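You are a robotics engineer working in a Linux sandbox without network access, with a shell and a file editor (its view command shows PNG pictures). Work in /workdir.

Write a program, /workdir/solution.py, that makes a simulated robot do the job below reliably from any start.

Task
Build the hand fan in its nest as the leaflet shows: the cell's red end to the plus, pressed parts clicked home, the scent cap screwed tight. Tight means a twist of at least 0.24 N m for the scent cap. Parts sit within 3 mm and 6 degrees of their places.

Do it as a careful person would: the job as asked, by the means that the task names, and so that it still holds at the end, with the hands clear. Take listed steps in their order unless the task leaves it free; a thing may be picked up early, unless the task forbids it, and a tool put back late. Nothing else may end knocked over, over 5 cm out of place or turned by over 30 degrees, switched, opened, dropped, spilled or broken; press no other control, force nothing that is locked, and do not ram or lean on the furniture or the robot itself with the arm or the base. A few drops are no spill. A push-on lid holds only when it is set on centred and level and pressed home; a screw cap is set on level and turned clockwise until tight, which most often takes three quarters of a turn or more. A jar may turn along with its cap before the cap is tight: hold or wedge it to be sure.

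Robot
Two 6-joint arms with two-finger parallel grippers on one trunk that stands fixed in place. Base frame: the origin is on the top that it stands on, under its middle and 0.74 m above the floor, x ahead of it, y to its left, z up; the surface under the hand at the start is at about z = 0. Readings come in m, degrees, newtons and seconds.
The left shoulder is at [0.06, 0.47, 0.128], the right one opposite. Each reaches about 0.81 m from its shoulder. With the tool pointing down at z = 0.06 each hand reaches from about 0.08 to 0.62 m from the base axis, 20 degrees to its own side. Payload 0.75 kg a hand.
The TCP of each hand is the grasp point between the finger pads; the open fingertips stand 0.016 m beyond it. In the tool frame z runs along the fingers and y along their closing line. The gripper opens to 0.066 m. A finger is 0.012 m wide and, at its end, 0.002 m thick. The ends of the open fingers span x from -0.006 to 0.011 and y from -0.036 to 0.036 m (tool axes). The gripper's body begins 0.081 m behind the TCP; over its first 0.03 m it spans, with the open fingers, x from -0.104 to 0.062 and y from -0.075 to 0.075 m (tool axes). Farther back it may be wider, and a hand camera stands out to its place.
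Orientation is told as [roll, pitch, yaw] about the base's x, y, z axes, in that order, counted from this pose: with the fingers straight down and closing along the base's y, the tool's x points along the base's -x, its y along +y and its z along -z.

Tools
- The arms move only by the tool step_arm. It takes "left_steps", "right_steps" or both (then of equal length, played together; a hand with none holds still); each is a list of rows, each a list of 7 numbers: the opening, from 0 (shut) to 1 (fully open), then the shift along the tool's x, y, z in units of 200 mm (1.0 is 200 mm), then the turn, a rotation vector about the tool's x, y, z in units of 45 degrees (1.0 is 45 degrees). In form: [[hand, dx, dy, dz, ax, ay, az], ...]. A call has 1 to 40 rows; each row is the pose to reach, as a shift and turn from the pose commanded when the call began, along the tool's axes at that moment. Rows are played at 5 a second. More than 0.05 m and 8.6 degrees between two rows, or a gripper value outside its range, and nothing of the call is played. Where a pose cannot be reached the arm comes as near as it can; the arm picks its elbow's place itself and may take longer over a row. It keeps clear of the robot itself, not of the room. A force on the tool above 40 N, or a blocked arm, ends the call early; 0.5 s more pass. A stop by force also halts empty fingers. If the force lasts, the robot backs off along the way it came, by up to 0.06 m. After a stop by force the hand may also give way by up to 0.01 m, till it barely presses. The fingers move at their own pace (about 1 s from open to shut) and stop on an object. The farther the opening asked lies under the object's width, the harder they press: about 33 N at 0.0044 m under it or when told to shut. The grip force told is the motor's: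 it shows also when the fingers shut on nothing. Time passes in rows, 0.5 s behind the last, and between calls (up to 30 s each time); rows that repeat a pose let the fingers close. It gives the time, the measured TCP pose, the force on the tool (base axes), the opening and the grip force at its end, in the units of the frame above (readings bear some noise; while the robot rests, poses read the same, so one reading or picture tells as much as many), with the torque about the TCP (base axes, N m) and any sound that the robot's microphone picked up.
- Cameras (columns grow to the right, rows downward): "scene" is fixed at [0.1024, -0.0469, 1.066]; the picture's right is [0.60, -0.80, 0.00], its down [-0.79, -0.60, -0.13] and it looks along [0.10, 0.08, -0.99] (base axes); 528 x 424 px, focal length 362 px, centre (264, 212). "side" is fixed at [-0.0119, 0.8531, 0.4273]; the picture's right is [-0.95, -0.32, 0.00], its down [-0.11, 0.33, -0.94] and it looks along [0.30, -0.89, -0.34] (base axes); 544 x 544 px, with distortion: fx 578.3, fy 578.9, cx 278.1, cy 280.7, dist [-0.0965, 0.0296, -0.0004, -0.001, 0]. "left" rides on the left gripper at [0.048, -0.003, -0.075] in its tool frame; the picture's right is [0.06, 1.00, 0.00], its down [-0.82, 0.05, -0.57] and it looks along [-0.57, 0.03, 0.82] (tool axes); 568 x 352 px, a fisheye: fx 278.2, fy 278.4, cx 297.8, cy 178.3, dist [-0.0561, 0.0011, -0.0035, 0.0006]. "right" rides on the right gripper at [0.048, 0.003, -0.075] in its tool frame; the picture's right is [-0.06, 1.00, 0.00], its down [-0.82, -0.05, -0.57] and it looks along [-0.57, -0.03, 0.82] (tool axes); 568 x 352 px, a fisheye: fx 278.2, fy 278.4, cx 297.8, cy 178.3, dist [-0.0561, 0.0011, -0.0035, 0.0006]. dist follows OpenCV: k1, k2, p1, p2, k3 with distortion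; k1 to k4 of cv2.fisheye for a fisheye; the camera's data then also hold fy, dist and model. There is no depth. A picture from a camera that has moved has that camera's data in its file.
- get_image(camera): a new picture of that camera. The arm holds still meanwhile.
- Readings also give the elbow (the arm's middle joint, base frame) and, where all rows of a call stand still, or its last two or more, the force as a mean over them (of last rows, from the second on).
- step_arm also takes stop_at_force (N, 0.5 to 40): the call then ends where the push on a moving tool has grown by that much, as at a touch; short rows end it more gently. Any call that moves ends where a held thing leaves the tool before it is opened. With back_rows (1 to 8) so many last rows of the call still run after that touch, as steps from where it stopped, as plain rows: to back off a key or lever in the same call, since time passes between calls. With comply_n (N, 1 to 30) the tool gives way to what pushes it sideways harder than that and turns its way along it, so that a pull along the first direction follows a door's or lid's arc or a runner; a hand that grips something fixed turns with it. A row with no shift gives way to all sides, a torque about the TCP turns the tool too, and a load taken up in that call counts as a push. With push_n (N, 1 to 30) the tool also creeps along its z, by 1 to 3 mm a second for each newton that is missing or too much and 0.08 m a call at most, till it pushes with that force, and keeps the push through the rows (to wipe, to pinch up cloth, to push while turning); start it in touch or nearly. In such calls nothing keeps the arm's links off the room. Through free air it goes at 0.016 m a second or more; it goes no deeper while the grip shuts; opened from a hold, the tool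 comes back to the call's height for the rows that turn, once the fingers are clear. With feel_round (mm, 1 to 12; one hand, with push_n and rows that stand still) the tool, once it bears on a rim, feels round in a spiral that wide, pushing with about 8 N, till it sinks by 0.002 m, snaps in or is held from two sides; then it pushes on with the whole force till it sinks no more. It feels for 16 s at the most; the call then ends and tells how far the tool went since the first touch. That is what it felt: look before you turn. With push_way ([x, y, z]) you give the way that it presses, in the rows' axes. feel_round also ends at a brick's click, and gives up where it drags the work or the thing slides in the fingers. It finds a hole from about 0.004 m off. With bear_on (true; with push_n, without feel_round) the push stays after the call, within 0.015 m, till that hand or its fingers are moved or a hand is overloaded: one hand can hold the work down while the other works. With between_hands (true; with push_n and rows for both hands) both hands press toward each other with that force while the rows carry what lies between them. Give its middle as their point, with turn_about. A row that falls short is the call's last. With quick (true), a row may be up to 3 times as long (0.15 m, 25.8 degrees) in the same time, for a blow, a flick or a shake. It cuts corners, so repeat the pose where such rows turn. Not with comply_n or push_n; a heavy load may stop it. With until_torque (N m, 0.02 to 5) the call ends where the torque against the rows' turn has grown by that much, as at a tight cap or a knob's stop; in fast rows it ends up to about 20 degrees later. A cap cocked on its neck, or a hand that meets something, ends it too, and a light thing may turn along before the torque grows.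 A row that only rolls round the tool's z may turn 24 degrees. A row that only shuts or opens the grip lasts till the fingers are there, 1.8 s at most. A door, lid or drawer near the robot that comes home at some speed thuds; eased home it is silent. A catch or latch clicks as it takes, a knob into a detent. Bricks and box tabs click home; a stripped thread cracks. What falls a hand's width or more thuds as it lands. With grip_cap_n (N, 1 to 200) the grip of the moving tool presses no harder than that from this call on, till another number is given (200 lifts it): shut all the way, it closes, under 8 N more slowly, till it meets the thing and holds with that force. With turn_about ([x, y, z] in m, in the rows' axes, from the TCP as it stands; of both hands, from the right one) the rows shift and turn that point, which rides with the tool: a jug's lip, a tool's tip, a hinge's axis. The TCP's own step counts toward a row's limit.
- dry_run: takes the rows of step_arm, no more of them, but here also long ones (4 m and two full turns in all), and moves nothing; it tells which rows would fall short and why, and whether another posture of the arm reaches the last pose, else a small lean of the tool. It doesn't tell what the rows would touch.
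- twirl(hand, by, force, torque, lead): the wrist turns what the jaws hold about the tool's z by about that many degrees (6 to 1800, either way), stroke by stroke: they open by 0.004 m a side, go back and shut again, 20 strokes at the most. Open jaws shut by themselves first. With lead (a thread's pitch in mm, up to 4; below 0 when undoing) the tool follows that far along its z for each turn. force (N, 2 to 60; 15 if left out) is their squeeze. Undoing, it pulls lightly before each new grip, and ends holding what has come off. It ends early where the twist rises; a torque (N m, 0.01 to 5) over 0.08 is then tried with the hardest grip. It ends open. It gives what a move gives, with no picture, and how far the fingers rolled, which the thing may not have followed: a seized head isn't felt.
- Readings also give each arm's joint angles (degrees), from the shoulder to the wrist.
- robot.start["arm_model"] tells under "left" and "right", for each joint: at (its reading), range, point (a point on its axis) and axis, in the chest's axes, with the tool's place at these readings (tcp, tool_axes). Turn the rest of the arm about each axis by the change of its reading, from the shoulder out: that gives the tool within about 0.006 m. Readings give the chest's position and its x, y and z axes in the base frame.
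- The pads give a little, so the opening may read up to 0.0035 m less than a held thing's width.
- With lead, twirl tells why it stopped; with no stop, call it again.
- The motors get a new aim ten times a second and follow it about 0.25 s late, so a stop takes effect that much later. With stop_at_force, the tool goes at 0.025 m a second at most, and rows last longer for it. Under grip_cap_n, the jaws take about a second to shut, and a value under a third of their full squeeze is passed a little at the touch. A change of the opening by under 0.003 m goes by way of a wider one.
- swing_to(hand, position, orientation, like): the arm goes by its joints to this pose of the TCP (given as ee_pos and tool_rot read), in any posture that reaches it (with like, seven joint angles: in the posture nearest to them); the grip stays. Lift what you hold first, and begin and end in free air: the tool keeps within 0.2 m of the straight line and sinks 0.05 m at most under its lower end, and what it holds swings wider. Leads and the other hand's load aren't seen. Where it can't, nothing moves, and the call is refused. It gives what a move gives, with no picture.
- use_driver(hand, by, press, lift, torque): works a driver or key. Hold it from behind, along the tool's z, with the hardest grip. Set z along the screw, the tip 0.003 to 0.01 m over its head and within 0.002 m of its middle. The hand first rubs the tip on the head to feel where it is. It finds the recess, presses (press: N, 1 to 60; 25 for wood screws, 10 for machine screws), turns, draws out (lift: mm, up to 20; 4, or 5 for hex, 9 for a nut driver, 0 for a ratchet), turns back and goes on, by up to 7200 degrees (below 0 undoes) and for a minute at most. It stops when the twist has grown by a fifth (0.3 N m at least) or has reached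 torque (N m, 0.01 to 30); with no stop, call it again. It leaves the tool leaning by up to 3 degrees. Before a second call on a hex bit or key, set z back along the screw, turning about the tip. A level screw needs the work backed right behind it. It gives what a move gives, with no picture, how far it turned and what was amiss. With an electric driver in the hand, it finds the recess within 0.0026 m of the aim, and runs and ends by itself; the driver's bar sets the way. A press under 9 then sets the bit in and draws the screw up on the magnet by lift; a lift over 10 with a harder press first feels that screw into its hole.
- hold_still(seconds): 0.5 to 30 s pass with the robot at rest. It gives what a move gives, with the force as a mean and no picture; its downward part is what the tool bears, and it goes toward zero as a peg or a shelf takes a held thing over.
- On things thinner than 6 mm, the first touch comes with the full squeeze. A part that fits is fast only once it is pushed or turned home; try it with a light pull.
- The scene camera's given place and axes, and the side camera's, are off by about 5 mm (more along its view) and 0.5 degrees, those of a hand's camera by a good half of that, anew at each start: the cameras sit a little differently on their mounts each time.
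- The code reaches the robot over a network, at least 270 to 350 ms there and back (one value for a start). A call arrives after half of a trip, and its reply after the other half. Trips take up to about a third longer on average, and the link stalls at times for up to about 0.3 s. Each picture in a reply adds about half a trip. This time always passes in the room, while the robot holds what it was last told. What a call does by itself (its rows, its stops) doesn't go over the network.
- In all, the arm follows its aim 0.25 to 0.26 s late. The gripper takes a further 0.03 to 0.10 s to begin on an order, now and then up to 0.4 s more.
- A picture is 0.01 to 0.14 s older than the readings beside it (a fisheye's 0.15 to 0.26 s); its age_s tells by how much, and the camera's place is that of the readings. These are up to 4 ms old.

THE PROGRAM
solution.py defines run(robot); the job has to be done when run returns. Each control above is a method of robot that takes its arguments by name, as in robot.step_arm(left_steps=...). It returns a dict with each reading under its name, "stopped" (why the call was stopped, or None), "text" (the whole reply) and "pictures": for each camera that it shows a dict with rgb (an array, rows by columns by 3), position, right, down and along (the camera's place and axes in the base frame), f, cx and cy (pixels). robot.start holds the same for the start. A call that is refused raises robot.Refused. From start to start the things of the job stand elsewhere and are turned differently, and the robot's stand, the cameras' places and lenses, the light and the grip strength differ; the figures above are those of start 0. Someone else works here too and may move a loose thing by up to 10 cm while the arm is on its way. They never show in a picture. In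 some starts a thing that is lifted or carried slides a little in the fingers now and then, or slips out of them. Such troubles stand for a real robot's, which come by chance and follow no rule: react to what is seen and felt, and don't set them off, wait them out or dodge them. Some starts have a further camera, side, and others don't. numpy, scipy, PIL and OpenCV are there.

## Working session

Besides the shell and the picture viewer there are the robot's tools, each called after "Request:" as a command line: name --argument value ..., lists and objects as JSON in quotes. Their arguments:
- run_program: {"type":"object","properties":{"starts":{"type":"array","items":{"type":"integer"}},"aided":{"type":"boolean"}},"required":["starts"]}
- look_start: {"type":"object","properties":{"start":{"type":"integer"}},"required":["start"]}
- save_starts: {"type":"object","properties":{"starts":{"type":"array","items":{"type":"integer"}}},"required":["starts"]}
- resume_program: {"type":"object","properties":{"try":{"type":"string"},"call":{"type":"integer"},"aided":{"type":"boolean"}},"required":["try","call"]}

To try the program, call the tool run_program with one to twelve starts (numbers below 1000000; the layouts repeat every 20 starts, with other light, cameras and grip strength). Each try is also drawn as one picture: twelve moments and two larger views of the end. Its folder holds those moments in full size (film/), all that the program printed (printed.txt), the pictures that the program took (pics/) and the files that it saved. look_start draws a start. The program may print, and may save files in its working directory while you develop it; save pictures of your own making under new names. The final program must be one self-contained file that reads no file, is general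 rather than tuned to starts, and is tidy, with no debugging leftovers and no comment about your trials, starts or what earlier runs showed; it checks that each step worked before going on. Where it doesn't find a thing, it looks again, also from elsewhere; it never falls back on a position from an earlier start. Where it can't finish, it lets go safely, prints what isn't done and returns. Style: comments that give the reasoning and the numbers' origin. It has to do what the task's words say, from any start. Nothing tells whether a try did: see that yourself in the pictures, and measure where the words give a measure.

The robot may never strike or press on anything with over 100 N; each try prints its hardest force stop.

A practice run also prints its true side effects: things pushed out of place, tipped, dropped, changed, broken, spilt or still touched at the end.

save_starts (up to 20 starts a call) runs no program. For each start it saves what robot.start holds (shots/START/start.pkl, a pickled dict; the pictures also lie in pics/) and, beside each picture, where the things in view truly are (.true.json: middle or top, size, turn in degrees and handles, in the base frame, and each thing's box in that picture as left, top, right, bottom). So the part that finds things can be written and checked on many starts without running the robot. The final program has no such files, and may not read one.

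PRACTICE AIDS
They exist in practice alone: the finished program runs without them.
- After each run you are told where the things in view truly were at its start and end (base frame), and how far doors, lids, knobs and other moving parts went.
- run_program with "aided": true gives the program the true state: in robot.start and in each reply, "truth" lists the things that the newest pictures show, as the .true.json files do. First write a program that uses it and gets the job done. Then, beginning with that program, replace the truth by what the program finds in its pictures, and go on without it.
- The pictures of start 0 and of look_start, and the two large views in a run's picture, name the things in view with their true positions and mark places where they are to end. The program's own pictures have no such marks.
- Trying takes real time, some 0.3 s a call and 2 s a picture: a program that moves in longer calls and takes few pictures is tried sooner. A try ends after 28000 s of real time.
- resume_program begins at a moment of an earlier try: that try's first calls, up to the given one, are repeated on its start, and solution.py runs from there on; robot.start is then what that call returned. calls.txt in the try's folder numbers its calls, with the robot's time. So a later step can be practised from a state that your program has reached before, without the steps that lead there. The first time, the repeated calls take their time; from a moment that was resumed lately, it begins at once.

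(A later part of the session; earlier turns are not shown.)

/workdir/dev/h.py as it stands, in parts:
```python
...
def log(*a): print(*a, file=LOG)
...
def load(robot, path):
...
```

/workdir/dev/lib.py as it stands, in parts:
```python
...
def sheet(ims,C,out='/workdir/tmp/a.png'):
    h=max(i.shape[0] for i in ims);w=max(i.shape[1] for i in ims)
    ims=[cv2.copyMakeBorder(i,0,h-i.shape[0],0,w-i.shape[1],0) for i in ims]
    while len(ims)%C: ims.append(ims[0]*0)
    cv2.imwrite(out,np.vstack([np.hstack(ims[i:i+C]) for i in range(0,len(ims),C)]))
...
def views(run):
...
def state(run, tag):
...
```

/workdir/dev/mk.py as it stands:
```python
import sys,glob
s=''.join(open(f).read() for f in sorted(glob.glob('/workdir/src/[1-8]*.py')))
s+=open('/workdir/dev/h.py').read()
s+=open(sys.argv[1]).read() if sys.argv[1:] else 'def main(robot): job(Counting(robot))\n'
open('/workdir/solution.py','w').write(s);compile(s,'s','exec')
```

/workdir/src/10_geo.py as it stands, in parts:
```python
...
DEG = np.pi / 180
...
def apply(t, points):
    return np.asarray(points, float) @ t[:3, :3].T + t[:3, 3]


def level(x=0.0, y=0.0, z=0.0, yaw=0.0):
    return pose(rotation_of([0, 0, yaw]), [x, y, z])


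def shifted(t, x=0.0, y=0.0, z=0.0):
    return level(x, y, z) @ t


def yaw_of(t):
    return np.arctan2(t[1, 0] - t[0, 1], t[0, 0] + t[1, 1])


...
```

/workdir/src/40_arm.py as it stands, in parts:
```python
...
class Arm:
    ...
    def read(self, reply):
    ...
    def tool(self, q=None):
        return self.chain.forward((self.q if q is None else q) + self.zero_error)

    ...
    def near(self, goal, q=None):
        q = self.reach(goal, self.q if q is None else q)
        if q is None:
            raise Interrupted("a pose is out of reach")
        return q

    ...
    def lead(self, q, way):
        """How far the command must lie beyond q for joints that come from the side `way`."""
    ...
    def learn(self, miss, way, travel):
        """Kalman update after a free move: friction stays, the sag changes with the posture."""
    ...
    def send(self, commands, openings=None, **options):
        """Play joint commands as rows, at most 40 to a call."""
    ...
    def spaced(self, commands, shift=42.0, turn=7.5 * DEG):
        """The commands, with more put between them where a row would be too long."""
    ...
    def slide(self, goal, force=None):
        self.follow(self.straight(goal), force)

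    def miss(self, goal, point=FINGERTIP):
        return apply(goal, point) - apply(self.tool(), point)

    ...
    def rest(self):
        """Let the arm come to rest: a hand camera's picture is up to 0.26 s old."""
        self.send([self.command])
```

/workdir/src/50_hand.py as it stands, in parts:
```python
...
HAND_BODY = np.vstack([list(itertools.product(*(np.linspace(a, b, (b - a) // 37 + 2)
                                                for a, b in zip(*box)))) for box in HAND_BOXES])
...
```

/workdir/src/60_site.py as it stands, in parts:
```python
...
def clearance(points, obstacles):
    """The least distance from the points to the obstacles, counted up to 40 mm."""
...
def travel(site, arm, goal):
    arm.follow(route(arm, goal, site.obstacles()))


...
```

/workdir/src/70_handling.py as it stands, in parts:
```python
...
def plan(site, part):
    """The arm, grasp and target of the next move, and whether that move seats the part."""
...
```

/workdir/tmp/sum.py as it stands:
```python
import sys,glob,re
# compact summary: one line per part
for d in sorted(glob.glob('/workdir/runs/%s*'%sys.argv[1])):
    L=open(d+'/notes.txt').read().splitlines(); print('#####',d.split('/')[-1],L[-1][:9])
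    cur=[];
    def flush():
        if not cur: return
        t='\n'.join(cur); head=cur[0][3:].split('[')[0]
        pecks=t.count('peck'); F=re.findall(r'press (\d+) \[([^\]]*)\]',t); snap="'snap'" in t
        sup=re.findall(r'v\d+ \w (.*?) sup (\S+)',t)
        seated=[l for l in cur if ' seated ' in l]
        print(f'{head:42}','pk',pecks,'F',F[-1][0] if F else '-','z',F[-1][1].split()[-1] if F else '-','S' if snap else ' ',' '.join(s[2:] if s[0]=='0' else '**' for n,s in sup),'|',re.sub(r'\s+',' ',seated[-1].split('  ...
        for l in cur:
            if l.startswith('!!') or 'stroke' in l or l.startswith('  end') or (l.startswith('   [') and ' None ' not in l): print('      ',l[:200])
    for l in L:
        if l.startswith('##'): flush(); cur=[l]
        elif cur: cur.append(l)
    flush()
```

```bash
cd /workdir && cat runs/031*/notes.txt | cut -c1-200; python3 tmp/sum.py 029
```

```text
  plan 2.0197143518150154 2.019664858731733
0 0 [ 1.62 -1.48  0.67] want [ 0.45 -2.43  4.43] did [ 0.14 -2.45  4.4 ] c-q [ 0.38 -2.21 -0.13] sag [-1.38 -0.63] fr [0.16 0.84 0.48]
0 1 [ 0.79 -1.3  -0.36] want [0.31 0.02 0.03] did [ 0.23 -0.08  0.25] c-q [ 0.29 -2.13 -0.39] sag [-1.38 -0.69] fr [0.16 0.84 0.48]
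0 2 [ 0.67  0.2  -0.36] want [ 0.08  0.11 -0.23] did [ 0.08  0.33 -0.59] c-q [ 0.23 -0.76 -0.81] sag [-1.43 -0.61] fr [0.16 0.84 0.48]
0 3 [ 0.71  0.3  -0.27] want [-0.   -0.22  0.36] did [ 0.03  0.03 -0.09] c-q [ 0.2  -2.53  0.32] sag [-1.43 -0.61] fr [0.16 0.84 0.48]
0 4 [ 0.61  0.2  -0.17] want [-0.03 -0.25  0.45] did [ 0.   -0.03  0.04] c-q [ 0.2  -2.49  0.27] sag [-1.43 -0.61] fr [0.16 0.84 0.48]
0 5 [0.51 0.2  0.03] want [-0.03 -0.22  0.41] did [ 0.01 -0.02  0.  ] c-q [ 0.19 -2.47  0.27] sag [-1.43 -0.61] fr [0.16 0.84 0.48]
0 6 [0.41 0.21 0.13] want [-0.04 -0.2   0.4 ] did [ 0.01 -0.04  0.06] c-q [ 0.18 -2.43  0.21] sag [-1.43 -0.61] fr [0.16 0.84 0.48]
0 7 [-0.32 -1.04  0.35] want [-0.05 -0.16  0.35] did [-0.04 -0.08  0.07] c-q [-0.11 -2.35  0.15] sag [-1.43 -0.61] fr [0.16 0.84 0.48]
1 0 [ 0.65 -1.36  0.05] want [ 0.23 -1.38  2.73] did [ 0.1  -1.52  2.97] c-q [ 0.36 -2.13 -0.38] sag [-1.4  -0.67] fr [0.17 0.84 0.47]
1 1 [-0.11 -1.27 -1.66] want [ 0.13  0.14 -0.24] did [ 0.12 -0.17  0.6 ] c-q [ 0.28 -0.25 -1.98] sag [-1.33 -0.84] fr [0.17 0.84 0.48]
1 2 [ 0.72 -0.56  0.13] want [ 0.01  0.31 -0.85] did [-0.01  0.14 -0.58] c-q [ 0.29 -0.32 -1.59] sag [-1.3  -0.89] fr [0.17 0.84 0.48]
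1 3 [ 0.74 -0.09  1.41] want [ 0.02  0.16 -0.27] did [ 0.05  0.11 -0.46] c-q [ 0.24 -0.4  -1.18] sag [-1.29 -0.86] fr [0.17 0.85 0.48]
1 4 [ 0.64  0.14 -2.66] want [-0.03  0.05  0.19] did [-0.    0.16  0.48] c-q [ 0.24 -0.55 -0.66] sag [-1.31 -0.91] fr [0.17 0.84 0.48]
1 5 [-0.12  0.64  2.93] want [-0.03 -0.1  -0.29] did [ 0.02 -0.05 -0.94] c-q [ 0.22 -2.21 -0.73] sag [-1.31 -0.8 ] fr [0.17 0.84 0.48]
1 6 [-0.53  0.55  0.34] want [-0.04 -0.06  0.65] did [ 0.02 -0.02  0.51] c-q [-0.13 -2.2  -0.18] sag [-1.31 -0.77] fr [0.17 0.84 0.48]
1 7 [-0.35  0.15 -0.75] want [-0.07 -0.04  0.14] did [-0.05  0.01  0.19] c-q [-0.08 -2.2  -0.35] sag [-1.31 -0.78] fr [0.17 0.84 0.48]
2 0 [ 0.93  0.01 -0.16] want [ 0.17 -2.61  5.02] did [ 0.09 -2.25  4.37] c-q [ 0.35 -2.52  0.35] sag [-1.39 -0.65] fr [0.17 0.85 0.48]
2 1 [ 0.55 -0.76 -0.36] want [ 0.08 -0.36  0.65] did [ 0.06 -0.17  0.29] c-q [ 0.29 -2.43  0.18] sag [-1.42 -0.59] fr [0.17 0.85 0.48]
2 2 [ 0.13 -1.06 -0.16] want [ 0.02 -0.19  0.36] did [-0.01 -0.03  0.01] c-q [ 0.29 -2.44  0.24] sag [-1.42 -0.59] fr [0.17 0.85 0.48]
2 3 [ 0.13 -1.16  0.34] want [ 0.02 -0.16  0.34] did [-0.01 -0.06  0.02] c-q [ 0.3  -2.38  0.22] sag [-1.42 -0.59] fr [0.17 0.85 0.48]
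2 4 [ 0.15 -1.06  0.64] want [ 0.03 -0.1   0.33] did [ 0.01 -0.02 -0.01] c-q [ 0.29 -2.35  0.23] sag [-1.42 -0.59] fr [0.17 0.85 0.48]
2 5 [ 0.05 -0.76  0.64] want [ 0.02 -0.08  0.33] did [ 0.03  0.01 -0.02] c-q [ 0.26 -2.37  0.25] sag [-1.42 -0.59] fr [0.17 0.85 0.48]
2 6 [-0.04 -0.76  0.93] want [-0.01 -0.09  0.36] did [ 0.01 -0.03  0.  ] c-q [ 0.25 -2.34  0.25] sag [-1.42 -0.59] fr [0.17 0.85 0.48]
2 7 [-0.05 -0.74  1.63] want [-0.02 -0.06  0.36] did [-0.01 -0.07  0.  ] c-q [ 0.27 -2.27  0.25] sag [-1.42 -0.59] fr [0.17 0.85 0.48]
3 0 [ 1.55 -0.49 -0.15] want [ 0.23 -1.55  2.97] did [ 0.09 -1.15  2.24] c-q [ 0.42 -2.68  0.63] sag [-1.51 -0.44] fr [0.17 0.86 0.49]
3 1 [ 1.23 -0.13 -0.29] want [ 0.15 -0.4   0.73] did [ 0.17 -0.22  0.39] c-q [ 0.24 -2.55  0.39] sag [-1.54 -0.37] fr [0.17 0.86 0.49]
3 2 [-0.23  1.26  0.25] want [-0.03 -0.19  0.35] did [ 0.05 -0.05  0.08] c-q [ 0.19 -2.53  0.38] sag [-1.54 -0.37] fr [0.17 0.86 0.49]
3 3 [-1.07  0.01 -0.34] want [-0.08 -0.13  0.26] did [-0.01 -0.14  0.31] c-q [-0.13 -2.4   0.07] sag [-1.54 -0.38] fr [0.17 0.86 0.49]
3 4 [0.68 0.45 3.2 ] want [-0.07  0.   -0.05] did [-0.01 -0.05 -0.55] c-q [-0.12 -2.34 -0.37] sag [-1.54 -0.29] fr [0.17 0.86 0.48]
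3 5 [0.32 0.34 0.53] want [-0.05  0.05  0.51] did [0.   0.06 0.39] c-q [-0.12 -0.69  0.3 ] sag [-1.54 -0.27] fr [0.17 0.86 0.48]
3 6 [-0.23 -0.32 -3.85] want [-0.06 -0.    0.12] did [0.   0.16 0.47] c-q [-0.13 -0.85 -0.14] sag [-1.57 -0.33] fr [0.17 0.85 0.48]
3 7 [-0.49  0.05  4.42] want [-0.06 -0.17 -0.35] did [ 0.01 -0.9   0.22] c-q [-0.14 -1.69 -1.38] sag [-1.45 -0.43] fr [0.17 0.85 0.49]
4 0 [1.16 0.06 0.35] want [ 0.18 -1.84  3.37] did [ 0.07 -1.54  2.77] c-q [ 0.38 -2.6   0.66] sag [-1.51 -0.31] fr [0.17 0.85 0.49]
4 1 [0.8  0.27 0.24] want [ 0.11 -0.3   0.6 ] did [ 0.07 -0.22  0.44] c-q [ 0.3  -2.43  0.34] sag [-1.52 -0.28] fr [0.17 0.85 0.49]
4 2 [-0.35 -0.62 -0.34] want [ 0.04 -0.07  0.16] did [-0.   -0.33  0.72] c-q [ 0.3  -2.11 -0.35] sag [-1.48 -0.38] fr [0.17 0.85 0.49]
4 3 [ 0.53 -0.39  0.94] want [ 0.04  0.26 -0.56] did [-0.01 -0.06 -0.11] c-q [ 0.32 -0.3  -1.31] sag [-1.48 -0.45] fr [0.17 0.85 0.5 ]
4 4 [ 0.08 -0.24  0.14] want [ 0.05  0.32 -0.45] did [ 0.03  0.19 -0.22] c-q [ 0.28 -0.49 -1.18] sag [-1.45 -0.49] fr [0.17 0.85 0.5 ]
4 5 [0.4  0.08 0.25] want [ 0.02  0.13 -0.23] did [-0.    0.13 -0.25] c-q [ 0.29 -0.59 -0.96] sag [-1.45 -0.49] fr [0.17 0.85 0.5 ]
4 6 [0.41 0.28 0.24] want [0.03 0.   0.02] did [ 0.01  0.05 -0.09] c-q [ 0.28 -0.65 -0.87] sag [-1.45 -0.49] fr [0.17 0.85 0.5 ]
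4 7 [-0.47 -0.83  0.45] want [ 0.01 -0.05  0.12] did [ 0.01  0.01 -0.12] c-q [ 0.27 -2.36  0.25] sag [-1.45 -0.45] fr [0.17 0.85 0.5 ]
[ 44.81  46.95  40.73  15.69  80.02 -57.2 ]
cpu 2.4200151210000005
##### 029_start41 cpu 660.5
front shell left False lean 0              pk 0 F - z -   95 93 90 | 
front shell left True lean 0               pk 1 F 4 z 0.16   87 85 78 82 81 ** 92 88 | 555 [-0.2 0.31 0.15 -0.41 0.66 0.06] shell [347 40 27] y-90 t0
motor left True lean 0                     pk 1 F 2 z 1.24 S 70 69 58 57 54 62 | 
five-blade impeller left True lean 10      pk 1 F 2 z -0.01 S 93 86 84 84 88 50 | 
power key left True lean 10                pk 1 F 4 z 0.32   95 95 91 96 59 65 61 98 | 53 [ 1.45 -0.18 -1.8 -0.56 -0.87 0. ] er key [344 41 28] y134 t0
speed board left False lean 20             pk 0 F - z -   67 | 
       !! speed board the hand does not get to it [' board [556 313  14] y162 t0'] [' board [556 313  14] y162 t0']
speed board left False lean 20             pk 0 F - z -   67 70 73 | 
speed board left True lean 0               pk 1 F 4 z 1.02   70 67 59 61 52 72 77 67 | 257 [-0.08 0.63 1.15 0.11 -0.27 0.3 ] board [343 41 49] y-89 t0
short cell left True lean 0                pk 1 F 6 z -0.77 S 87 80 75 72 69 65 | 
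handle cover right False lean 0            pk 0 F - z -   96 98 93 | 
handle cover left True lean 0              pk 1 F 2 z 0.93 S 97 98 98 97 96 77 | 
speed wheel right False lean 0             pk 0 F - z -   94 85 94 | 
speed wheel left True lean 0               pk 0 F - z -   87 | 
       !! speed wheel the hand does not get to it [' wheel [139  -4   6] y-162 t0'] [' wheel [139  -4   6] y-162 t0']
speed wheel left True lean 0               pk 1 F 2 z 0.15 S 96 84 94 86 81 57 | 
back grille right False lean 0             pk 0 F - z -   89 89 91 | 
back grille left True lean 10              pk 1 F 2 z 0.42 S 92 92 90 85 83 51 | 
scent pad right False lean 10              pk 0 F - z -   ** | 
       !! scent pad the hand does not get to it ['nt pad [387 -26   5] y76 t0'] ['nt pad [387 -26   5] y76 t0']
       !! scent pad neither hand can reach it ['nt pad [387 -26   5] y76 t0'] ['nt pad [387 -26   5] y76 t0']
       !! scent pad neither hand can reach it ['nt pad [387 -26   5] y76 t0'] ['nt pad [387 -26   5] y76 t0']
       !! scent pad neither hand can reach it ['nt pad [387 -26   5] y76 t0'] ['nt pad [387 -26   5] y76 t0']
       !! scent pad neither hand can reach it ['nt pad [387 -26   5] y76 t0'] ['nt pad [387 -26   5] y76 t0']
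       !! scent pad neither hand can reach it ['nt pad [387 -26   5] y76 t0'] ['nt pad [387 -26   5] y76 t0']
       !! scent pad neither hand can reach it ['nt pad [387 -26   5] y76 t0'] ['nt pad [387 -26   5] y76 t0']
       !! scent pad neither hand can reach it ['nt pad [387 -26   5] y76 t0'] ['nt pad [387 -26   5] y76 t0']
       !! scent pad neither hand can reach it ['nt pad [387 -26   5] y76 t0'] ['nt pad [387 -26   5] y76 t0']
       !! scent pad neither hand can reach it ['nt pad [387 -26   5] y76 t0'] ['nt pad [387 -26   5] y76 t0']
##### 029_start60 cpu 114.3
front shell left False lean 0              pk 0 F - z -   87 87 80 | 
front shell right True lean 10             pk 1 F 4 z -0.23   95 93 88 90 86 73 71 85 | 553 [-0.08 -0.21 1.52 0.14 -0.2 -0.23] shell [397 -10 27] y-90 t0
motor left True lean 20                    pk 1 F 2 z -0.12 S 82 80 80 85 70 69 | 
five-blade impeller left True lean 20      pk 1 F 2 z 0.68 S 96 88 87 87 82 62 | 
power key right True lean 10               pk 1 F 4 z -0.36   96 ** 91 91 73 71 71 98 | 53 [ 0.96 -0.17 -1.98 0.75 -0.44 0.02] er key [393 -11 28] y99 t0
speed board right True lean 10             pk 1 F 4 z 0.03   72 68 44 66 52 67 80 70 | 250 [-0.21 0.1 -0.09 -0.11 -0.06 0.01] board [393 -10 49] y-90 t0
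short cell left True lean 10               pk 1 F 6 z -1.23 S 82 81 94 93 83 55 | 
handle cover right True lean 10            pk 1 F 2 z -0.07 S 97 97 99 ** 95 78 | 
speed wheel right True lean 10             pk 1 F 2 z 0.24 S 96 95 95 83 95 60 | 
back grille right False lean 0             pk 0 F - z -   94 88 82 | 
back grille right True lean 20             pk 1 F 2 z 0.16 S 95 89 78 80 71 62 | 
scent pad right True lean 20               pk 1 F 4 z 1.36   95 99 41 71 69 63 69 ** | 54 [ 1.17 0.88 -1.35 0.91 -1.75 -0.01] nt pad [449 -10 68] y179 t0
scent cap right True lean 20               pk 1 F 4 z 2.74   88 88 ** 88 88 66 68 68 | 78 [ 1.09 0.79 -0.13 0.92 -2.37 0. ] nt cap [449 -11 71] y107 t0
       !! scent cap it is not home ['nt cap [449 -11  71] y107 t0'] ['nt cap [449 -11  71] y107 t0']
scent cap right True lean 20               pk 0 F - z -   71 76 86 75 86 23 | 
       !! scent cap the work is not as it should be ['nt cap [450  -9  90] y107 t3'] ['nt cap [450  -9  90] y107 t3']
          [886] step_arm stopped in row 2 (right hand): the force on the tool passed its limit at 46 N (the readings are from after the stop); the commanded pose is now the measured one ['stops so far: 1, th
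       !! scent cap stopped in row 2 (right hand): the force on the tool passed its limit at 46 N (the readings are from after the stop); the commanded pose is now the measured one ['nt cap [ 288 -273   32] 
          [891] step_arm stopped in row 8 (right hand): the force on the tool passed its limit at 55 N (the readings are from after the stop); the commanded pose is now the measured one ['stops so far: 2, th
       !! scent cap stopped in row 8 (right hand): the force on the tool passed its limit at 55 N (the readings are from after the stop); the commanded pose is now the measured one ['nt cap [ 136 -279   32] 
          [896] step_arm stopped in row 3 (right hand): the force on the tool passed its limit at 49 N (the readings are from after the stop); the commanded pose is now the measured one ['stops so far: 3, th
       !! scent cap stopped in row 3 (right hand): the force on the tool passed its limit at 49 N (the readings are from after the stop); the commanded pose is now the measured one ['nt cap [ 136 -278   32] 
          [901] step_arm stopped in row 3 (right hand): the force on the tool passed its limit at 43 N (the readings are from after the stop); the commanded pose is now the measured one ['stops so far: 4, th
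       !! scent cap stopped in row 3 (right hand): the force on the tool passed its limit at 43 N (the readings are from after the stop); the commanded pose is now the measured one ['nt cap [ 137 -278   32] 
          [906] step_arm stopped in row 3 (right hand): the force on the tool passed its limit at 40 N (the readings are from after the stop); the commanded pose is now the measured one ['stops so far: 5, th
       !! scent cap stopped in row 3 (right hand): the force on the tool passed its limit at 40 N (the readings are from after the stop); the commanded pose is now the measured one ['nt cap [ 136 -278   32] 
          [911] step_arm stopped in row 3 (right hand): the force on the tool passed its limit at 48 N (the readings are from after the stop); the commanded pose is now the measured one ['stops so far: 6, th
       !! scent cap stopped in row 3 (right hand): the force on the tool passed its limit at 48 N (the readings are from after the stop); the commanded pose is now the measured one ['nt cap [ 136 -278   32] 
          [916] step_arm stopped in row 3 (right hand): the force on the tool passed its limit at 53 N (the readings are from after the stop); the commanded pose is now the measured one ['stops so far: 7, th
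       !! scent cap stopped in row 3 (right hand): the force on the tool passed its limit at 53 N (the readings are from after the stop); the commanded pose is now the measured one ['nt cap [ 135 -279   32] 
          [921] step_arm stopped in row 3 (right hand): the force on the tool passed its limit at 47 N (the readings are from after the stop); the commanded pose is now the measured one ['stops so far: 8, th
       !! scent cap stopped in row 3 (right hand): the force on the tool passed its limit at 47 N (the readings are from after the stop); the commanded pose is now the measured one ['nt cap [ 135 -277   32] 
##### 029_start71 cpu 180.5
front shell right True lean 0              pk 0 F - z -   92 91 77 32 | 
       !! front shell it has turned in the fingers [' shell [ 252 -158   43] y-91 t6'] [' shell [ 252 -158   43] y-91 t5']
       !! front shell it is not to be seen [' shell [ 255 -435   18] y-80 t16'] [' shell [ 255 -435   18] y-80 t16']
       !! front shell it is not to be seen [' shell [ 255 -435   18] y-80 t16'] [' shell [ 255 -435   18] y-80 t16']
       !! front shell it is not to be seen [' shell [ 255 -435   18] y-80 t16'] [' shell [ 255 -435   18] y-80 t16']
       !! front shell it is not to be seen [' shell [ 255 -435   18] y-80 t16'] [' shell [ 255 -435   18] y-80 t16']
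       !! front shell it is not to be seen [' shell [ 255 -435   18] y-80 t16'] [' shell [ 255 -435   18] y-80 t16']
       !! front shell it is not to be seen [' shell [ 255 -435   18] y-80 t16'] [' shell [ 255 -435   18] y-80 t16']
       !! front shell it is not to be seen [' shell [ 255 -435   18] y-80 t16'] [' shell [ 255 -435   18] y-80 t16']
       !! front shell it is not to be seen [' shell [ 255 -435   18] y-80 t16'] [' shell [ 255 -435   18] y-80 t16']
       !! front shell it is not to be seen [' shell [ 255 -435   18] y-80 t16'] [' shell [ 255 -435   18] y-80 t16']
##### 029_start73 cpu 179.3
front shell left False lean 0              pk 0 F - z -   90 87 85 | 
front shell left True lean 10              pk 0 F - z -   86 84 | 
          [117] step_arm stopped in row 1 (left hand): the held thing left the tool; the commanded pose is now the measured one ['stopped in row 1 (left hand): the held thing left the tool; the commanded pos
       !! front shell stopped in row 1 (left hand): the held thing left the tool; the commanded pose is now the measured one [' shell [111 150  17] y-91 t0'] [' shell [111 150  17] y-91 t0']
front shell left False lean 0              pk 0 F - z -   89 87 | 
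          [186] step_arm stopped in row 1 (left hand): the held thing left the tool; the commanded pose is now the measured one ['stopped in row 1 (left hand): the held thing left the tool; the commanded pos
       !! front shell stopped in row 1 (left hand): the held thing left the tool; the commanded pose is now the measured one [' shell [106 152  17] y-90 t0'] [' shell [106 152  17] y-90 t0']
front shell left False lean 0              pk 0 F - z -   90 87 83 | 
front shell left True lean 10              pk 1 F 4 z 3.46   88 85 83 79 78 82 88 89 | 564 [ 0.48 -0.01 0.25 -0.32 0.57 0.05] shell [398 40 27] y-90 t0
motor left True lean 10                    pk 0 F - z -   05 | 
       !! motor it is no longer where it was ['motor [287 199  14] y92 t0'] ['motor [287 199  14] y92 t0']
motor left True lean 10                    pk 1 F 2 z -0.28 S 84 85 79 73 74 63 | 
five-blade impeller left True lean 10      pk 1 F 2 z 1.18 S 92 92 89 90 91 51 | 
power key right False lean 10              pk 0 F - z -   98 91 70 | 
power key left True lean 10                pk 1 F 4 z 2.95   89 76 86 77 65 66 65 98 | 53 [ 1.96 0.23 -3.02 -0.84 -1.08 -0.07] er key [395 41 28] y35 t0
speed board left True lean 10              pk 1 F 4 z 0.91   72 70 58 59 54 70 73 61 | 209 [ 0.96 -0.35 1.57 -0.63 -0.57 -0.17] board [395 40 49] y-90 t0
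short cell left True lean 0                pk 1 F 6 z -1.49 S 89 83 80 79 79 54 | 
handle cover right False lean 0            pk 0 F - z -   95 97 | 
       !! handle cover the hand does not get to it [' cover [ 461 -115   10] y-111 t0'] [' cover [ 461 -115   10] y-111 t0']
handle cover right False lean 10           pk 0 F - z -   ** ** ** | 
handle cover left True lean 0              pk 1 F 2 z 5.97 S 97 97 97 97 90 79 | 
speed wheel right False lean 0             pk 0 F - z -   96 93 90 | 
speed wheel left True lean 10              pk 1 F 2 z -0.37 S 94 92 97 90 90 57 | 
back grille right False lean 0             pk 0 F - z -   93 88 84 | 
back grille left True lean 10              pk 1 F 2 z 0.05 S 92 92 93 87 82 52 | 
scent pad left True lean 20                pk 1 F 4 z 0.94   ** 95 67 69 66 68 74 98 | 54 [ 1.19 -1.48 -1.22 -1.36 -1.14 -0.02] nt pad [450 40 68] y-80 t0
scent cap right False lean 0               pk 0 F - z -   91 87 98 | 
scent cap left True lean 20                pk 1 F 4 z 3.32   79 81 98 77 81 67 | 
tighten left                               pk 0 F - z -   63 66 | 
         stroke 0.39 [0.41 0.46 0.5  0.5  0.39 0.42 0.42 0.39] [0.03 0.06 0.03 0.03 0.03 0.06 0.05 0.09] 0.04 [] ['grille [451  41  53] y80 t0', 'nt cap [451  40  70] y-38 t0']
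         stroke 0.36 [0.35 0.35 0.33 0.41 0.42 0.5  0.44 0.44] [0.03 0.06 0.03 0.03 0.03 0.06 0.05 0.09] 0.05 [] ['grille [451  41  53] y62 t0', 'nt cap [451  41  70] y-55 t0']
         end ['grille [451  40  53] y63 t0', 'nt cap [451  40  70] y-54 t0']
```

```bash
cd /workdir && cat > dev/exp_settle2.py <<'EOF'
def main(robot):
    site,_=load(robot,'/workdir/runs/029_start60/state_done9.pkl'); cap=site.parts[-1]; arm=site.arms[1]
    _,grasp,target,_=plan(site,cap)
    def at(a): return shifted(target,z=25)@level(yaw=a*DEG)@grasp
    travel(site,arm,at(0))
    for k in range(3):
        for a in (30,): arm.slide(at(a),0)
        arm.slide(at(60))
        for j in range(3):
            q0=arm.q.copy(); want=arm.near(at(60))-q0
            if j: arm.slide(at(60))
            log(k,j,'want',np.degrees(want)[:3],'did',np.degrees(arm.q-q0)[:3],'c-q',np.degrees(arm.command-arm.q)[:3],-arm.miss(at(60)),arm.reply['time'])
            for i in range(4):
                arm.rest(); log('      ',np.degrees(arm.q-q0)[:3],-arm.miss(at(60)),arm.reply['time'])
EOF
python3 dev/mk.py dev/exp_settle2.py
```

```text
(no output)
```

Request:
resume_program --try "029_start60" --call 545 --aided true

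```text
start 60: the program ran to its end; ended at 850 s after 49 calls; force stops 0; side effects: none; picture: runs/032_start60/film.png
truly, at the start (base frame, m): front shell middle [0.235, 0.301, 0.017], turned -147.0 degrees; power key middle [0.28, -0.138, 0.006], turned 158.0 degrees; speed board middle [0.262, 0.021, 0.014], turned 163.0 degrees; scent pad middle [0.358, -0.074, 0.005], turned -142.0 degrees; motor middle [0.423, 0.172, 0.014], turned -49.0 degrees; five-blade impeller middle [0.371, 0.265, 0.008], turned 64.0 degrees; short cell middle [0.322, 0.146, 0.009], turned -118.0 degrees; handle cover middle [0.468, -0.125, 0.01], turned -81.0 degrees; speed wheel middle [0.232, -0.316, 0.006], turned -128.0 degrees; back grille middle [0.474, -0.227, 0.015], turned -76.0 degrees; scent cap middle [0.316, -0.191, 0.007], turned 106.0 degrees; short cell rest middle [0.37, -0.125, 0.004], turned 0.0 degrees; three-blade propeller middle [0.434, -0.419, 0.01], turned -70.0 degrees; speed knob middle [0.33, -0.45, 0.007], turned -90.0 degrees; hand fan leaflet middle [0.639, -0.01, 0.133], turned -90.0 degrees; battery lid middle [0.325, -0.535, 0.009], turned -88.0 degrees
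truly, at the end (base frame, m): front shell middle [0.397, -0.009, 0.027], turned -90.0 degrees; scent pad middle [0.45, -0.009, 0.069], turned 176.0 degrees; motor middle [0.45, -0.009, 0.03], turned -70.0 degrees; five-blade impeller middle [0.45, -0.01, 0.042], turned 30.0 degrees; handle cover middle [0.361, -0.01, 0.046], turned -89.0 degrees; speed wheel middle [0.394, -0.009, 0.061], turned -27.0 degrees; back grille middle [0.45, -0.009, 0.053], turned -16.0 degrees; scent cap middle [0.316, -0.191, 0.007], turned 106.0 degrees; short cell rest middle [0.37, -0.125, 0.004], turned 0.0 degrees; hand fan leaflet middle [0.639, -0.01, 0.133], turned -90.0 degrees; three-blade propeller middle [0.434, -0.419, 0.01], turned -70.0 degrees
```

```bash
cd /workdir && cat runs/032*/notes.txt | cut -c1-200
```

```text
  plan 2.0197143518150154 2.019664858731733
0 0 want [ 0.09  0.21 -0.57] did [0. 0. 0.] c-q [-0.16 -0.29 -1.79] [ 1.37 -1.46 -1.17] 796.7
       [-0.    0.06 -0.11] [ 1.46 -1.38 -1.17] 797.8
       [-0.01  0.07 -0.15] [ 1.56 -1.38 -1.08] 798.9
       [-0.01  0.11 -0.22] [ 1.67 -1.28 -1.08] 800.0
       [-0.02  0.12 -0.24] [ 1.86 -1.28 -1.08] 801.1
0 1 want [ 0.11  0.09 -0.33] did [-0.01  0.27 -0.68] c-q [ 0.25 -0.55 -1.23] [ 1.82 -0.57 -0.07] 802.1
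       [-0.01  0.3  -0.73] [ 1.8  -0.49 -0.07] 803.2
       [-0.    0.34 -0.81] [ 1.9  -0.3   0.03] 804.4
       [-0.    0.34 -0.81] [ 1.9  -0.18  0.03] 805.4
       [ 0.    0.38 -0.9 ] [ 1.91 -0.07  0.13] 806.5
0 2 want [ 0.11 -0.29  0.57] did [ 0.01 -0.03  0.01] c-q [ 0.23 -2.39  0.09] [ 0.28 -0.06  0.46] 807.6
       [ 0.01 -0.05  0.01] [ 0.18 -0.06  0.66] 808.7
       [ 0.01 -0.09  0.05] [ 0.08 -0.16  0.77] 809.8
       [ 0.01 -0.1   0.05] [ 0.08 -0.16  0.97] 810.9
       [ 0.03 -0.14  0.04] [-0.11 -0.05  1.36] 812.0
1 0 want [ 0.06 -0.19  0.35] did [0. 0. 0.] c-q [-0.12 -0.63 -1.09] [ 0.73 -0.08 -0.06] 815.7
       [-0.01  0.19 -0.33] [ 0.81  0.43 -0.05] 816.8
       [-0.02  0.21 -0.4 ] [0.92 0.43 0.05] 817.9
       [-0.03  0.22 -0.41] [1.01 0.43 0.05] 819.0
       [-0.03  0.21 -0.41] [1.13 0.43 0.15] 820.0
1 1 want [ 0.09 -0.4   0.75] did [ 0.    0.07 -0.12] c-q [ 0.26 -2.73  0.62] [ 0.69 -0.13 -0.14] 821.1
       [-0.    0.03 -0.09] [ 0.59 -0.11  0.17] 822.2
       [ 0.01  0.01 -0.1 ] [ 0.6  -0.12  0.36] 823.3
       [ 0.01 -0.05 -0.08] [ 0.51 -0.31  0.85] 824.4
       [ 0.01 -0.08 -0.07] [ 0.51 -0.31  1.06] 825.5
1 2 want [ 0.08 -0.32  0.82] did [-0.   -0.04  0.07] c-q [ 0.26 -2.54  0.85] [ 1.06 -0.52  0.94] 826.5
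       [ 0.01 -0.05  0.08] [ 0.96 -0.52  1.04] 827.6
       [ 0.01 -0.06  0.08] [ 0.96 -0.52  1.14] 828.7
       [ 0.02 -0.12  0.15] [ 0.85 -0.52  1.34] 829.8
       [ 0.04 -0.11  0.14] [ 0.65 -0.33  1.34] 830.9
2 0 want [ 0.06  0.42 -1.22] did [0. 0. 0.] c-q [-0.09 -0.15 -2.11] [-0.64 -0.22 -2.03] 835.0
       [-0.04  0.08 -0.19] [-0.68 -0.12 -1.71] 836.1
       [-0.03  0.08 -0.21] [-0.57 -0.02 -1.61] 837.1
       [-0.03  0.12 -0.29] [-0.46 -0.01 -1.62] 838.2
       [-0.04  0.13 -0.3 ] [-0.36 -0.01 -1.62] 839.3
2 1 want [ 0.1   0.28 -0.92] did [ 0.02  0.67 -1.59] c-q [ 0.29 -0.67 -0.99] [ 1.36 -0.22 -0.36] 840.4
       [ 0.02  0.69 -1.65] [ 1.37 -0.11 -0.26] 841.4
       [ 0.03  0.7  -1.67] [ 1.37  0.08 -0.27] 842.5
       [ 0.03  0.71 -1.67] [ 1.37  0.2  -0.26] 843.6
       [ 0.04  0.75 -1.76] [ 1.37  0.31 -0.17] 844.7
2 2 want [ 0.06 -0.46  0.84] did [ 0.06 -0.62  1.17] c-q [ 0.2  -1.98 -0.73] [-0.24 -1.   -0.46] 845.8
       [ 0.09 -0.71  1.27] [-0.64 -1.   -0.06] 846.9
       [ 0.1  -0.74  1.31] [-0.75 -1.    0.05] 848.0
       [ 0.13 -0.79  1.36] [-1.02 -0.88  0.24] 849.1
       [ 0.13 -0.83  1.41] [-1.13 -0.88  0.34] 850.2
cpu 1.0535419099999999
```

```bash
cd /workdir && grep -n "turn " runs/029_start73/notes.txt | awk 'NR%3==1' | cut -c1-100; grep -n "turn " runs/029_start73/notes.txt | tail -6; echo; grep -B12 -m1 "turn " runs/029_start60/notes.txt | cut -c1-140;  grep -n "turn " runs/029_start60/notes.txt | awk 'NR%3==1' | cut -c1-100; echo; grep -h " held " runs/02[5-9]*/notes.txt | awk '{n=$3" "$4; for(i=1;i<=NF;i++) if($i=="sup"){s=$(i+1);c=$(i+3)}; if(!(n in mn)||c<mn[n])mn[n]=c; if(!(n in ms)||s<ms[n])ms[n]=s} END{for(n in mn)print n,mn[n],ms[n]}'; grep -h plus runs/02*/notes.txt
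```

```text
390:    turn 0 -15 0.09 inf [ 0.43 -0.85  1.78] 28.8
393:    turn 45 -60 0.06 inf [ 0.8  -1.5   2.18] 28.8
396:    turn 90 0 0.05 0.06 [ 0.41 -0.4  -0.38] 29.2
399:    turn 135 -45 0.03 0.06 [-0.29 -1.36  0.06] 29.2
402:    turn 180 15 0.10 0.05 [-0.18 -0.63  0.8 ] 28.9
405:    turn 225 -30 0.11 0.05 [-0.26 -1.12  1.08] 28.9
408:    turn 270 30 0.06 0.06 [-0.13 -0.75  0.2 ] 29.0
411:    turn 315 -15 0.10 0.06 [ 0.   -0.89  0.53] 29.0
414:    turn 360 -60 0.12 0.06 [ 0.08 -1.5   0.86] 29.0
417:    turn 405 0 0.06 0.08 [-0.02  0.3  -2.11] 28.6
420:    turn 450 -45 -0.00 0.08 [-0.18 -0.42 -1.97] 28.6
423:    turn 495 15 0.05 0.06 [ 0.01 -1.   -0.11] 28.9
426:    turn 540 -30 0.05 0.06 [-0.06 -1.39 -0.  ] 28.9
429:    turn 585 30 0.05 0.06 [-0.19 -0.65  0.58] 28.5
432:    turn 630 -15 0.13 0.06 [-0.11 -1.48  0.57] 28.5
435:    turn 675 -60 0.15 0.06 [-0.42 -1.24  1.07] 28.5
438:    turn 720 0 0.27 0.06 [-0.83 -1.   -0.18] 28.7
435:    turn 675 -60 0.15 0.06 [-0.42 -1.24  1.07] 28.5
436:    turn 690 30 0.18 0.06 [-0.13 -0.92 -0.31] 28.9
437:    turn 705 15 0.28 0.06 [-0.2  -1.1  -0.11] 28.9
438:    turn 720 0 0.27 0.06 [-0.83 -1.   -0.18] 28.7
439:    turn 735 -15 0.29 0.06 [-1.27 -0.38 -0.15] 28.7
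440:    turn 750 -30 0.32 0.06 [-0.76 -0.53  0.07] 28.7

  miss [-1.31  0.61  1.06] width 29.0 22.7
  v98 r scent cap held sup 1.00 n 51 [ 0.21  0.06  0.17  0.24 -0.48 -0.  ] nt cap [ 316 -188   23] y107 t0
  v99 r scent cap held sup 0.88 n 51 [-0.15  0.    0.01  0.18  0.32  0.  ] nt cap [ 451 -122   87] y106 t2
  v100 r scent cap held sup 0.88 n 51 [-0.06 -0.11  0.09 -0.11  0.07  0.  ] nt cap [450  -8  91] y107 t1
  v101 r work sup 0.66 n 468 [-0.61 -0.26  0.87  0.18 -0.23  0.18]
  peck (0, 0) [ 1.49  1.16 12.13]
    F 0 [-0.59 -0.92  8.56] [0.4 0.8 2.6] []
    F 0 [-0.37 -0.9   5.56] [1.4 1.6 3. ] []
    press 2 [-0.17 -1.46  3.96] [2.4 2.4 8.7] []
    press 2 [ 0.33 -0.68  2.84] [3.3 4.1 9.1] []
    press 2 [ 0.36 -0.66  2.84] [ 0.2 -0.1  9.9] []
    press 4 [ 0.39 -0.63  2.74] [ 2.1  3.4 13. ] []
    turn 0 -15 0.12 inf [ 0.77 -0.54  0.98] 29.0
248:    turn 0 -15 0.12 inf [ 0.77 -0.54  0.98] 29.0
251:    turn 45 15 0.14 0.10 [ 0.79 -0.67  0.17] 28.8
254:    turn 90 -30 0.11 0.10 [ 1.12 -0.82 -0.65] 28.8
257:    turn 135 0 0.14 0.08 [ 0.9  -0.7  -0.47] 28.7
260:    turn 180 30 0.08 0.05 [ 1.23 -0.42 -0.55] 28.8
263:    turn 225 -15 0.06 0.05 [ 1.67 -0.8  -1.61] 28.8
266:    turn 270 15 0.02 0.06 [ 0.18 -1.25 -0.23] 28.8
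269:    turn 315 -30 0.10 0.06 [ 0.15 -1.11 -1.15] 28.8
273:    turn 360 0 0.08 0.09 [ 1.32 -0.72  0.82] 28.6
276:    turn 405 30 0.07 0.07 [ 0.25 -0.62  0.05] 28.7
279:    turn 450 -15 0.12 0.07 [ 0.78 -0.81 -0.41] 28.7
282:    turn 495 15 0.11 0.06 [ 0.52 -1.22 -1.03] 29.0
285:    turn 540 -30 0.11 0.06 [ 0.08 -1.49 -1.34] 29.0
288:    turn 585 0 0.08 0.06 [-0.34 -0.83 -1.14] 28.8
291:    turn 630 30 0.11 0.07 [-0.34 -1.38 -1.26] 28.9
294:    turn 675 -15 0.08 0.07 [-0.09 -0.85 -1.11] 28.9
297:    turn 720 15 0.08 0.08 [ 0.31 -0.7  -0.75] 28.8
300:    turn 765 -30 0.07 0.08 [ 0.66 -0.88 -1.94] 28.8
303:    turn 810 0 0.08 0.05 [ 1.74 -0.26  0.22] 29.0
306:    turn 855 30 0.09 0.06 [-0.14 -0.86 -1.15] 28.6
309:    turn 900 -15 0.06 0.06 [ 0.29 -0.76 -1.71] 28.6
312:    turn 945 15 0.05 0.05 [-0.3  -1.09 -0.45] 28.7
315:    turn 990 -30 0.07 0.05 [-0.11 -0.85 -0.95] 28.7
318:    turn 1035 0 0.09 0.10 [ 0.43 -0.72 -0.45] 28.6
321:    turn 1080 30 0.06 0.08 [ 0.04 -0.61 -0.23] 28.7
324:    turn 1125 -15 0.07 0.08 [ 0.44 -0.2  -0.82] 28.7
327:    turn 1170 15 0.09 0.06 [ 0.44 -0.32 -0.76] 29.0
330:    turn 1215 -30 0.07 0.06 [ 1.55 -0.84 -1.36] 29.0
333:    turn 1260 0 0.11 0.06 [ 0.39 -0.99  0.23] 28.9
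336:    turn 1305 30 0.06 0.06 [0.31 0.78 2.13] 28.6
339:    turn 1350 -15 0.10 0.06 [0.82 0.13 1.47] 28.6
342:    turn 1395 15 0.15 0.05 [ 0.72  0.11 -0.73] 28.9

scent cap 50 0.75
scent pad 32 0.41
power key 37 0.59
five-blade impeller 101 0.66
front shell 438 0.32
handle cover 107 0.90
speed wheel 35 0.81
speed board 142 0.44
stopped in 452 0.85
back grille 270 0.71
shell stopped 452 0.85
motor held 93 0.54
short cell 123 0.69
  plus 0.0 0.0
  plus 1.74687 0.61573875
  plus 0.0 0.0
```

```bash
cd /workdir && cat > dev/exp_settle3.py <<'EOF'
def follow2(self, path, extra, ramp, hold, scale):
    before, command = self.q, self.command - self.bearing
    self.bearing = np.zeros(6)
    q = path[-1]; moves = np.abs(q - before) > 0.04 * DEG; way = np.sign(q - before) * moves
    command = np.where(moves, q + self.lead(q, way * scale) + extra, command)
    self.send(self.spaced(list(np.linspace(self.command, command, ramp + 1)[1:]) + [command] * hold))
    if scale == 1 and not extra.any(): self.learn(q - self.q, way, np.abs(self.q - before))
def main(robot):
    site,_=load(robot,'/workdir/runs/029_start60/state_done9.pkl'); cap=site.parts[-1]; arm=site.arms[1]
    _,grasp,target,_=plan(site,cap); rng=np.random.default_rng(0)
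    def at(a,x=0): return shifted(target,x=x,z=30)@level(yaw=a*DEG)@grasp
    travel(site,arm,at(0))
    V={'plain':(0,1,0,1),'int':(.6,1,0,1),'int ramp':(.6,4,0,1),'int soft':(.6,1,0,.7),'int soft ramp':(.6,4,0,.7)}; R={k:[] for k in V}
    for k in range(14):
        a=rng.choice([60,45,0,-30]); off=rng.normal(size=3)*[3,3,0]+[0,0,10]; x=rng.choice([0,0,-60])
        for name,(gain,ramp,hold,scale) in V.items():
            g=at(a,x); arm.slide(shifted(g,*off)); arm.slide(g); extra=np.zeros(6); last=np.zeros(6); worst=0
            for i in range(10):
                m=arm.miss(g); worst=max(worst,abs(m[2])*(i>0))
                if np.hypot(*m[:2])<.5 and abs(m[2])<.8: break
                q=arm.near(g); want=q-arm.q
                extra=np.where(want*last>0,extra+gain*want,0); last=want
                follow2(arm,[q],extra,ramp,hold,scale)
            else: i=10
            R[name].append((i,worst,arm.q[2]/DEG))
    for name,r in R.items():
        r=np.array(r); log(name,'tries',r[:,0].astype(int),r[:,0].mean(),'worst',r[:,1].round(1))
    log(r[:,2])
EOF
python3 dev/mk.py dev/exp_settle3.py
```

```text
(no output)
```

Request:
resume_program --try "029_start60" --call 545 --aided true

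```text
start 60: the program ran to its end; ended at 1566 s after 580 calls; force stops 0; side effects: none; picture: runs/033_start60/film.png
truly, at the start (base frame, m): front shell middle [0.235, 0.301, 0.017], turned -147.0 degrees; power key middle [0.28, -0.138, 0.006], turned 158.0 degrees; speed board middle [0.262, 0.021, 0.014], turned 163.0 degrees; scent pad middle [0.358, -0.074, 0.005], turned -142.0 degrees; motor middle [0.423, 0.172, 0.014], turned -49.0 degrees; five-blade impeller middle [0.371, 0.265, 0.008], turned 64.0 degrees; short cell middle [0.322, 0.146, 0.009], turned -118.0 degrees; handle cover middle [0.468, -0.125, 0.01], turned -81.0 degrees; speed wheel middle [0.232, -0.316, 0.006], turned -128.0 degrees; back grille middle [0.474, -0.227, 0.015], turned -76.0 degrees; scent cap middle [0.316, -0.191, 0.007], turned 106.0 degrees; short cell rest middle [0.37, -0.125, 0.004], turned 0.0 degrees; three-blade propeller middle [0.434, -0.419, 0.01], turned -70.0 degrees; speed knob middle [0.33, -0.45, 0.007], turned -90.0 degrees; hand fan leaflet middle [0.639, -0.01, 0.133], turned -90.0 degrees; battery lid middle [0.325, -0.535, 0.009], turned -88.0 degrees
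truly, at the end (base frame, m): front shell middle [0.397, -0.009, 0.027], turned -90.0 degrees; scent pad middle [0.45, -0.009, 0.069], turned 176.0 degrees; five-blade impeller middle [0.45, -0.01, 0.042], turned 30.0 degrees; handle cover middle [0.361, -0.01, 0.046], turned -89.0 degrees; speed wheel middle [0.394, -0.009, 0.061], turned -27.0 degrees; back grille middle [0.45, -0.009, 0.053], turned -16.0 degrees; scent cap middle [0.316, -0.191, 0.007], turned 106.0 degrees; short cell rest middle [0.37, -0.125, 0.004], turned 0.0 degrees; hand fan leaflet middle [0.639, -0.01, 0.133], turned -90.0 degrees; three-blade propeller middle [0.434, -0.419, 0.01], turned -70.0 degrees
```

```bash
cd /workdir && cat runs/033*/notes.txt | cut -c1-200
```

```text
  plan 2.0197143518150154 2.019664858731733
plain tries [10  4  2 10  1  1  8  1  5  5 10 10  1  5] 5.214285714285714 worst [3.1 1.8 0.1 3.8 0.1 0.7 2.  0.7 0.9 1.4 4.2 1.2 0.1 0.6]
int tries [ 3 10  2 10 10  5  6 10  4  2 10  3 10 10] 6.785714285714286 worst [1.6 3.8 1.  1.7 1.8 0.7 1.2 2.4 1.1 0.4 2.7 2.9 3.2 3.5]
int ramp tries [10 10  1 10  0  6 10  7  5  1  5 10  2 10] 6.214285714285714 worst [2.5 3.5 0.2 4.6 0.  1.2 4.4 1.5 0.6 0.4 2.5 3.6 1.1 2. ]
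int soft tries [10  6  7  4  1  3 10  9  6  7 10  3 10  7] 6.642857142857143 worst [2.8 1.6 1.5 1.5 0.  2.1 3.4 3.6 4.3 4.4 3.1 2.4 1.9 1.9]
int soft ramp tries [10  9  7  3  2 10  8  1  2 10  3  7  9 10] 6.5 worst [3.8 2.5 5.5 2.7 3.6 2.1 2.8 0.8 1.  3.6 2.1 2.8 6.6 2.5]
[47.03 62.42 55.51 67.37 62.17 49.47 48.54 67.26 46.25 48.71 55.71 46.25 38.87 62.8 ]
cpu 6.912202476
```

```bash
cd /workdir && grep -n -A8 -m1 "## speed board" runs/029_start41/notes.txt | cut -c1-220; cat > tmp/v7.py <<'EOF'
exec(open('/workdir/dev/lib.py').read())
site=state('029_start41','done3'); V=views('029_start41')
for s,p in site.fixtures: print(type(s).__name__,p[:3,3],yaw_of(p)/DEG)
last=None
for i,v in enumerate(V):
    for t in v.truth:
        if 'leaflet' in t['name']:
            k=(tuple(t['centre']),t['yaw'],t['tilt'])
            if k!=last: print(i,v.name,v.call,k,t['size'])
            last=k
vs=[v for v in V if v.name=='speed board']
for v in vs[:3]:
    print(v.tool[:3,3],np.degrees(v.q),clearance(apply(v.tool,HAND_BODY),site.fixtures[-2:-1]),clearance(apply(v.tool,HAND_BODY),site.fixtures[-1:]))
sheet([v.rgb[...,::-1].copy() for v in vs[:2]],2)
EOF
python3 tmp/v7.py
```

```text
126:## speed board left False lean 20 [200. 300.   0.]
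127-  v53 l speed board sup 0.67 n 274 [ 1.02  2.48 -0.57  0.45  0.12  1.28]  board [556 313  14] y162 t0
128-!! speed board the hand does not get to it [' board [556 313  14] y162 t0'] [' board [556 313  14] y162 t0']
129-  plan 6.93918738594009 0.3589598770473537
130-## speed board left False lean 20 [200. 300.   0.]
131-  v54 l speed board sup 0.67 n 286 [ 0.07  0.14  0.08  0.15 -0.21 -0.11]  board [556 313  14] y162 t0
132-  v55 l speed board sup 0.70 n 261 [-0.02  0.   -0.42  0.31 -0.09  0.05]  board [556 313  14] y162 t0
133-  miss [ 1.07 -0.07  1.05] width 12.0 23.3
134-  v56 l speed board held sup 0.73 n 179 [ 0.07 -0.23  0.24  0.18 -0.42 -0.63]  board [554 314  27] y162 t0
Shape [0. 0. 0.] 0.0
Clutter [0. 0. 0.] 0.0
Shape [462.5  55.    0. ] -1.5
Shape [0. 0. 0.] 0.0
8 survey 48 ((0.56, 0.047, 0.133), -92.0, 0) [0.42, 0.193, 0.265]
61 speed board held 343 ((0.562, 0.049, 0.133), -93.0, 0) [0.42, 0.193, 0.265]
[559.68 325.49  60.45] [ 7.54 39.16 64.95 23.78 80.26 69.77] 24.825689191308776 36.46562699446008
[559.07 324.24  58.18] [ 7.55 38.94 65.87 24.25 79.28 70.78] 23.46348102271398 37.55607093928586
[560.52 324.01  46.17] [ 7.45 39.51 67.27 24.72 76.82 69.6 ] 22.447739123540774 37.125514666656954
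```

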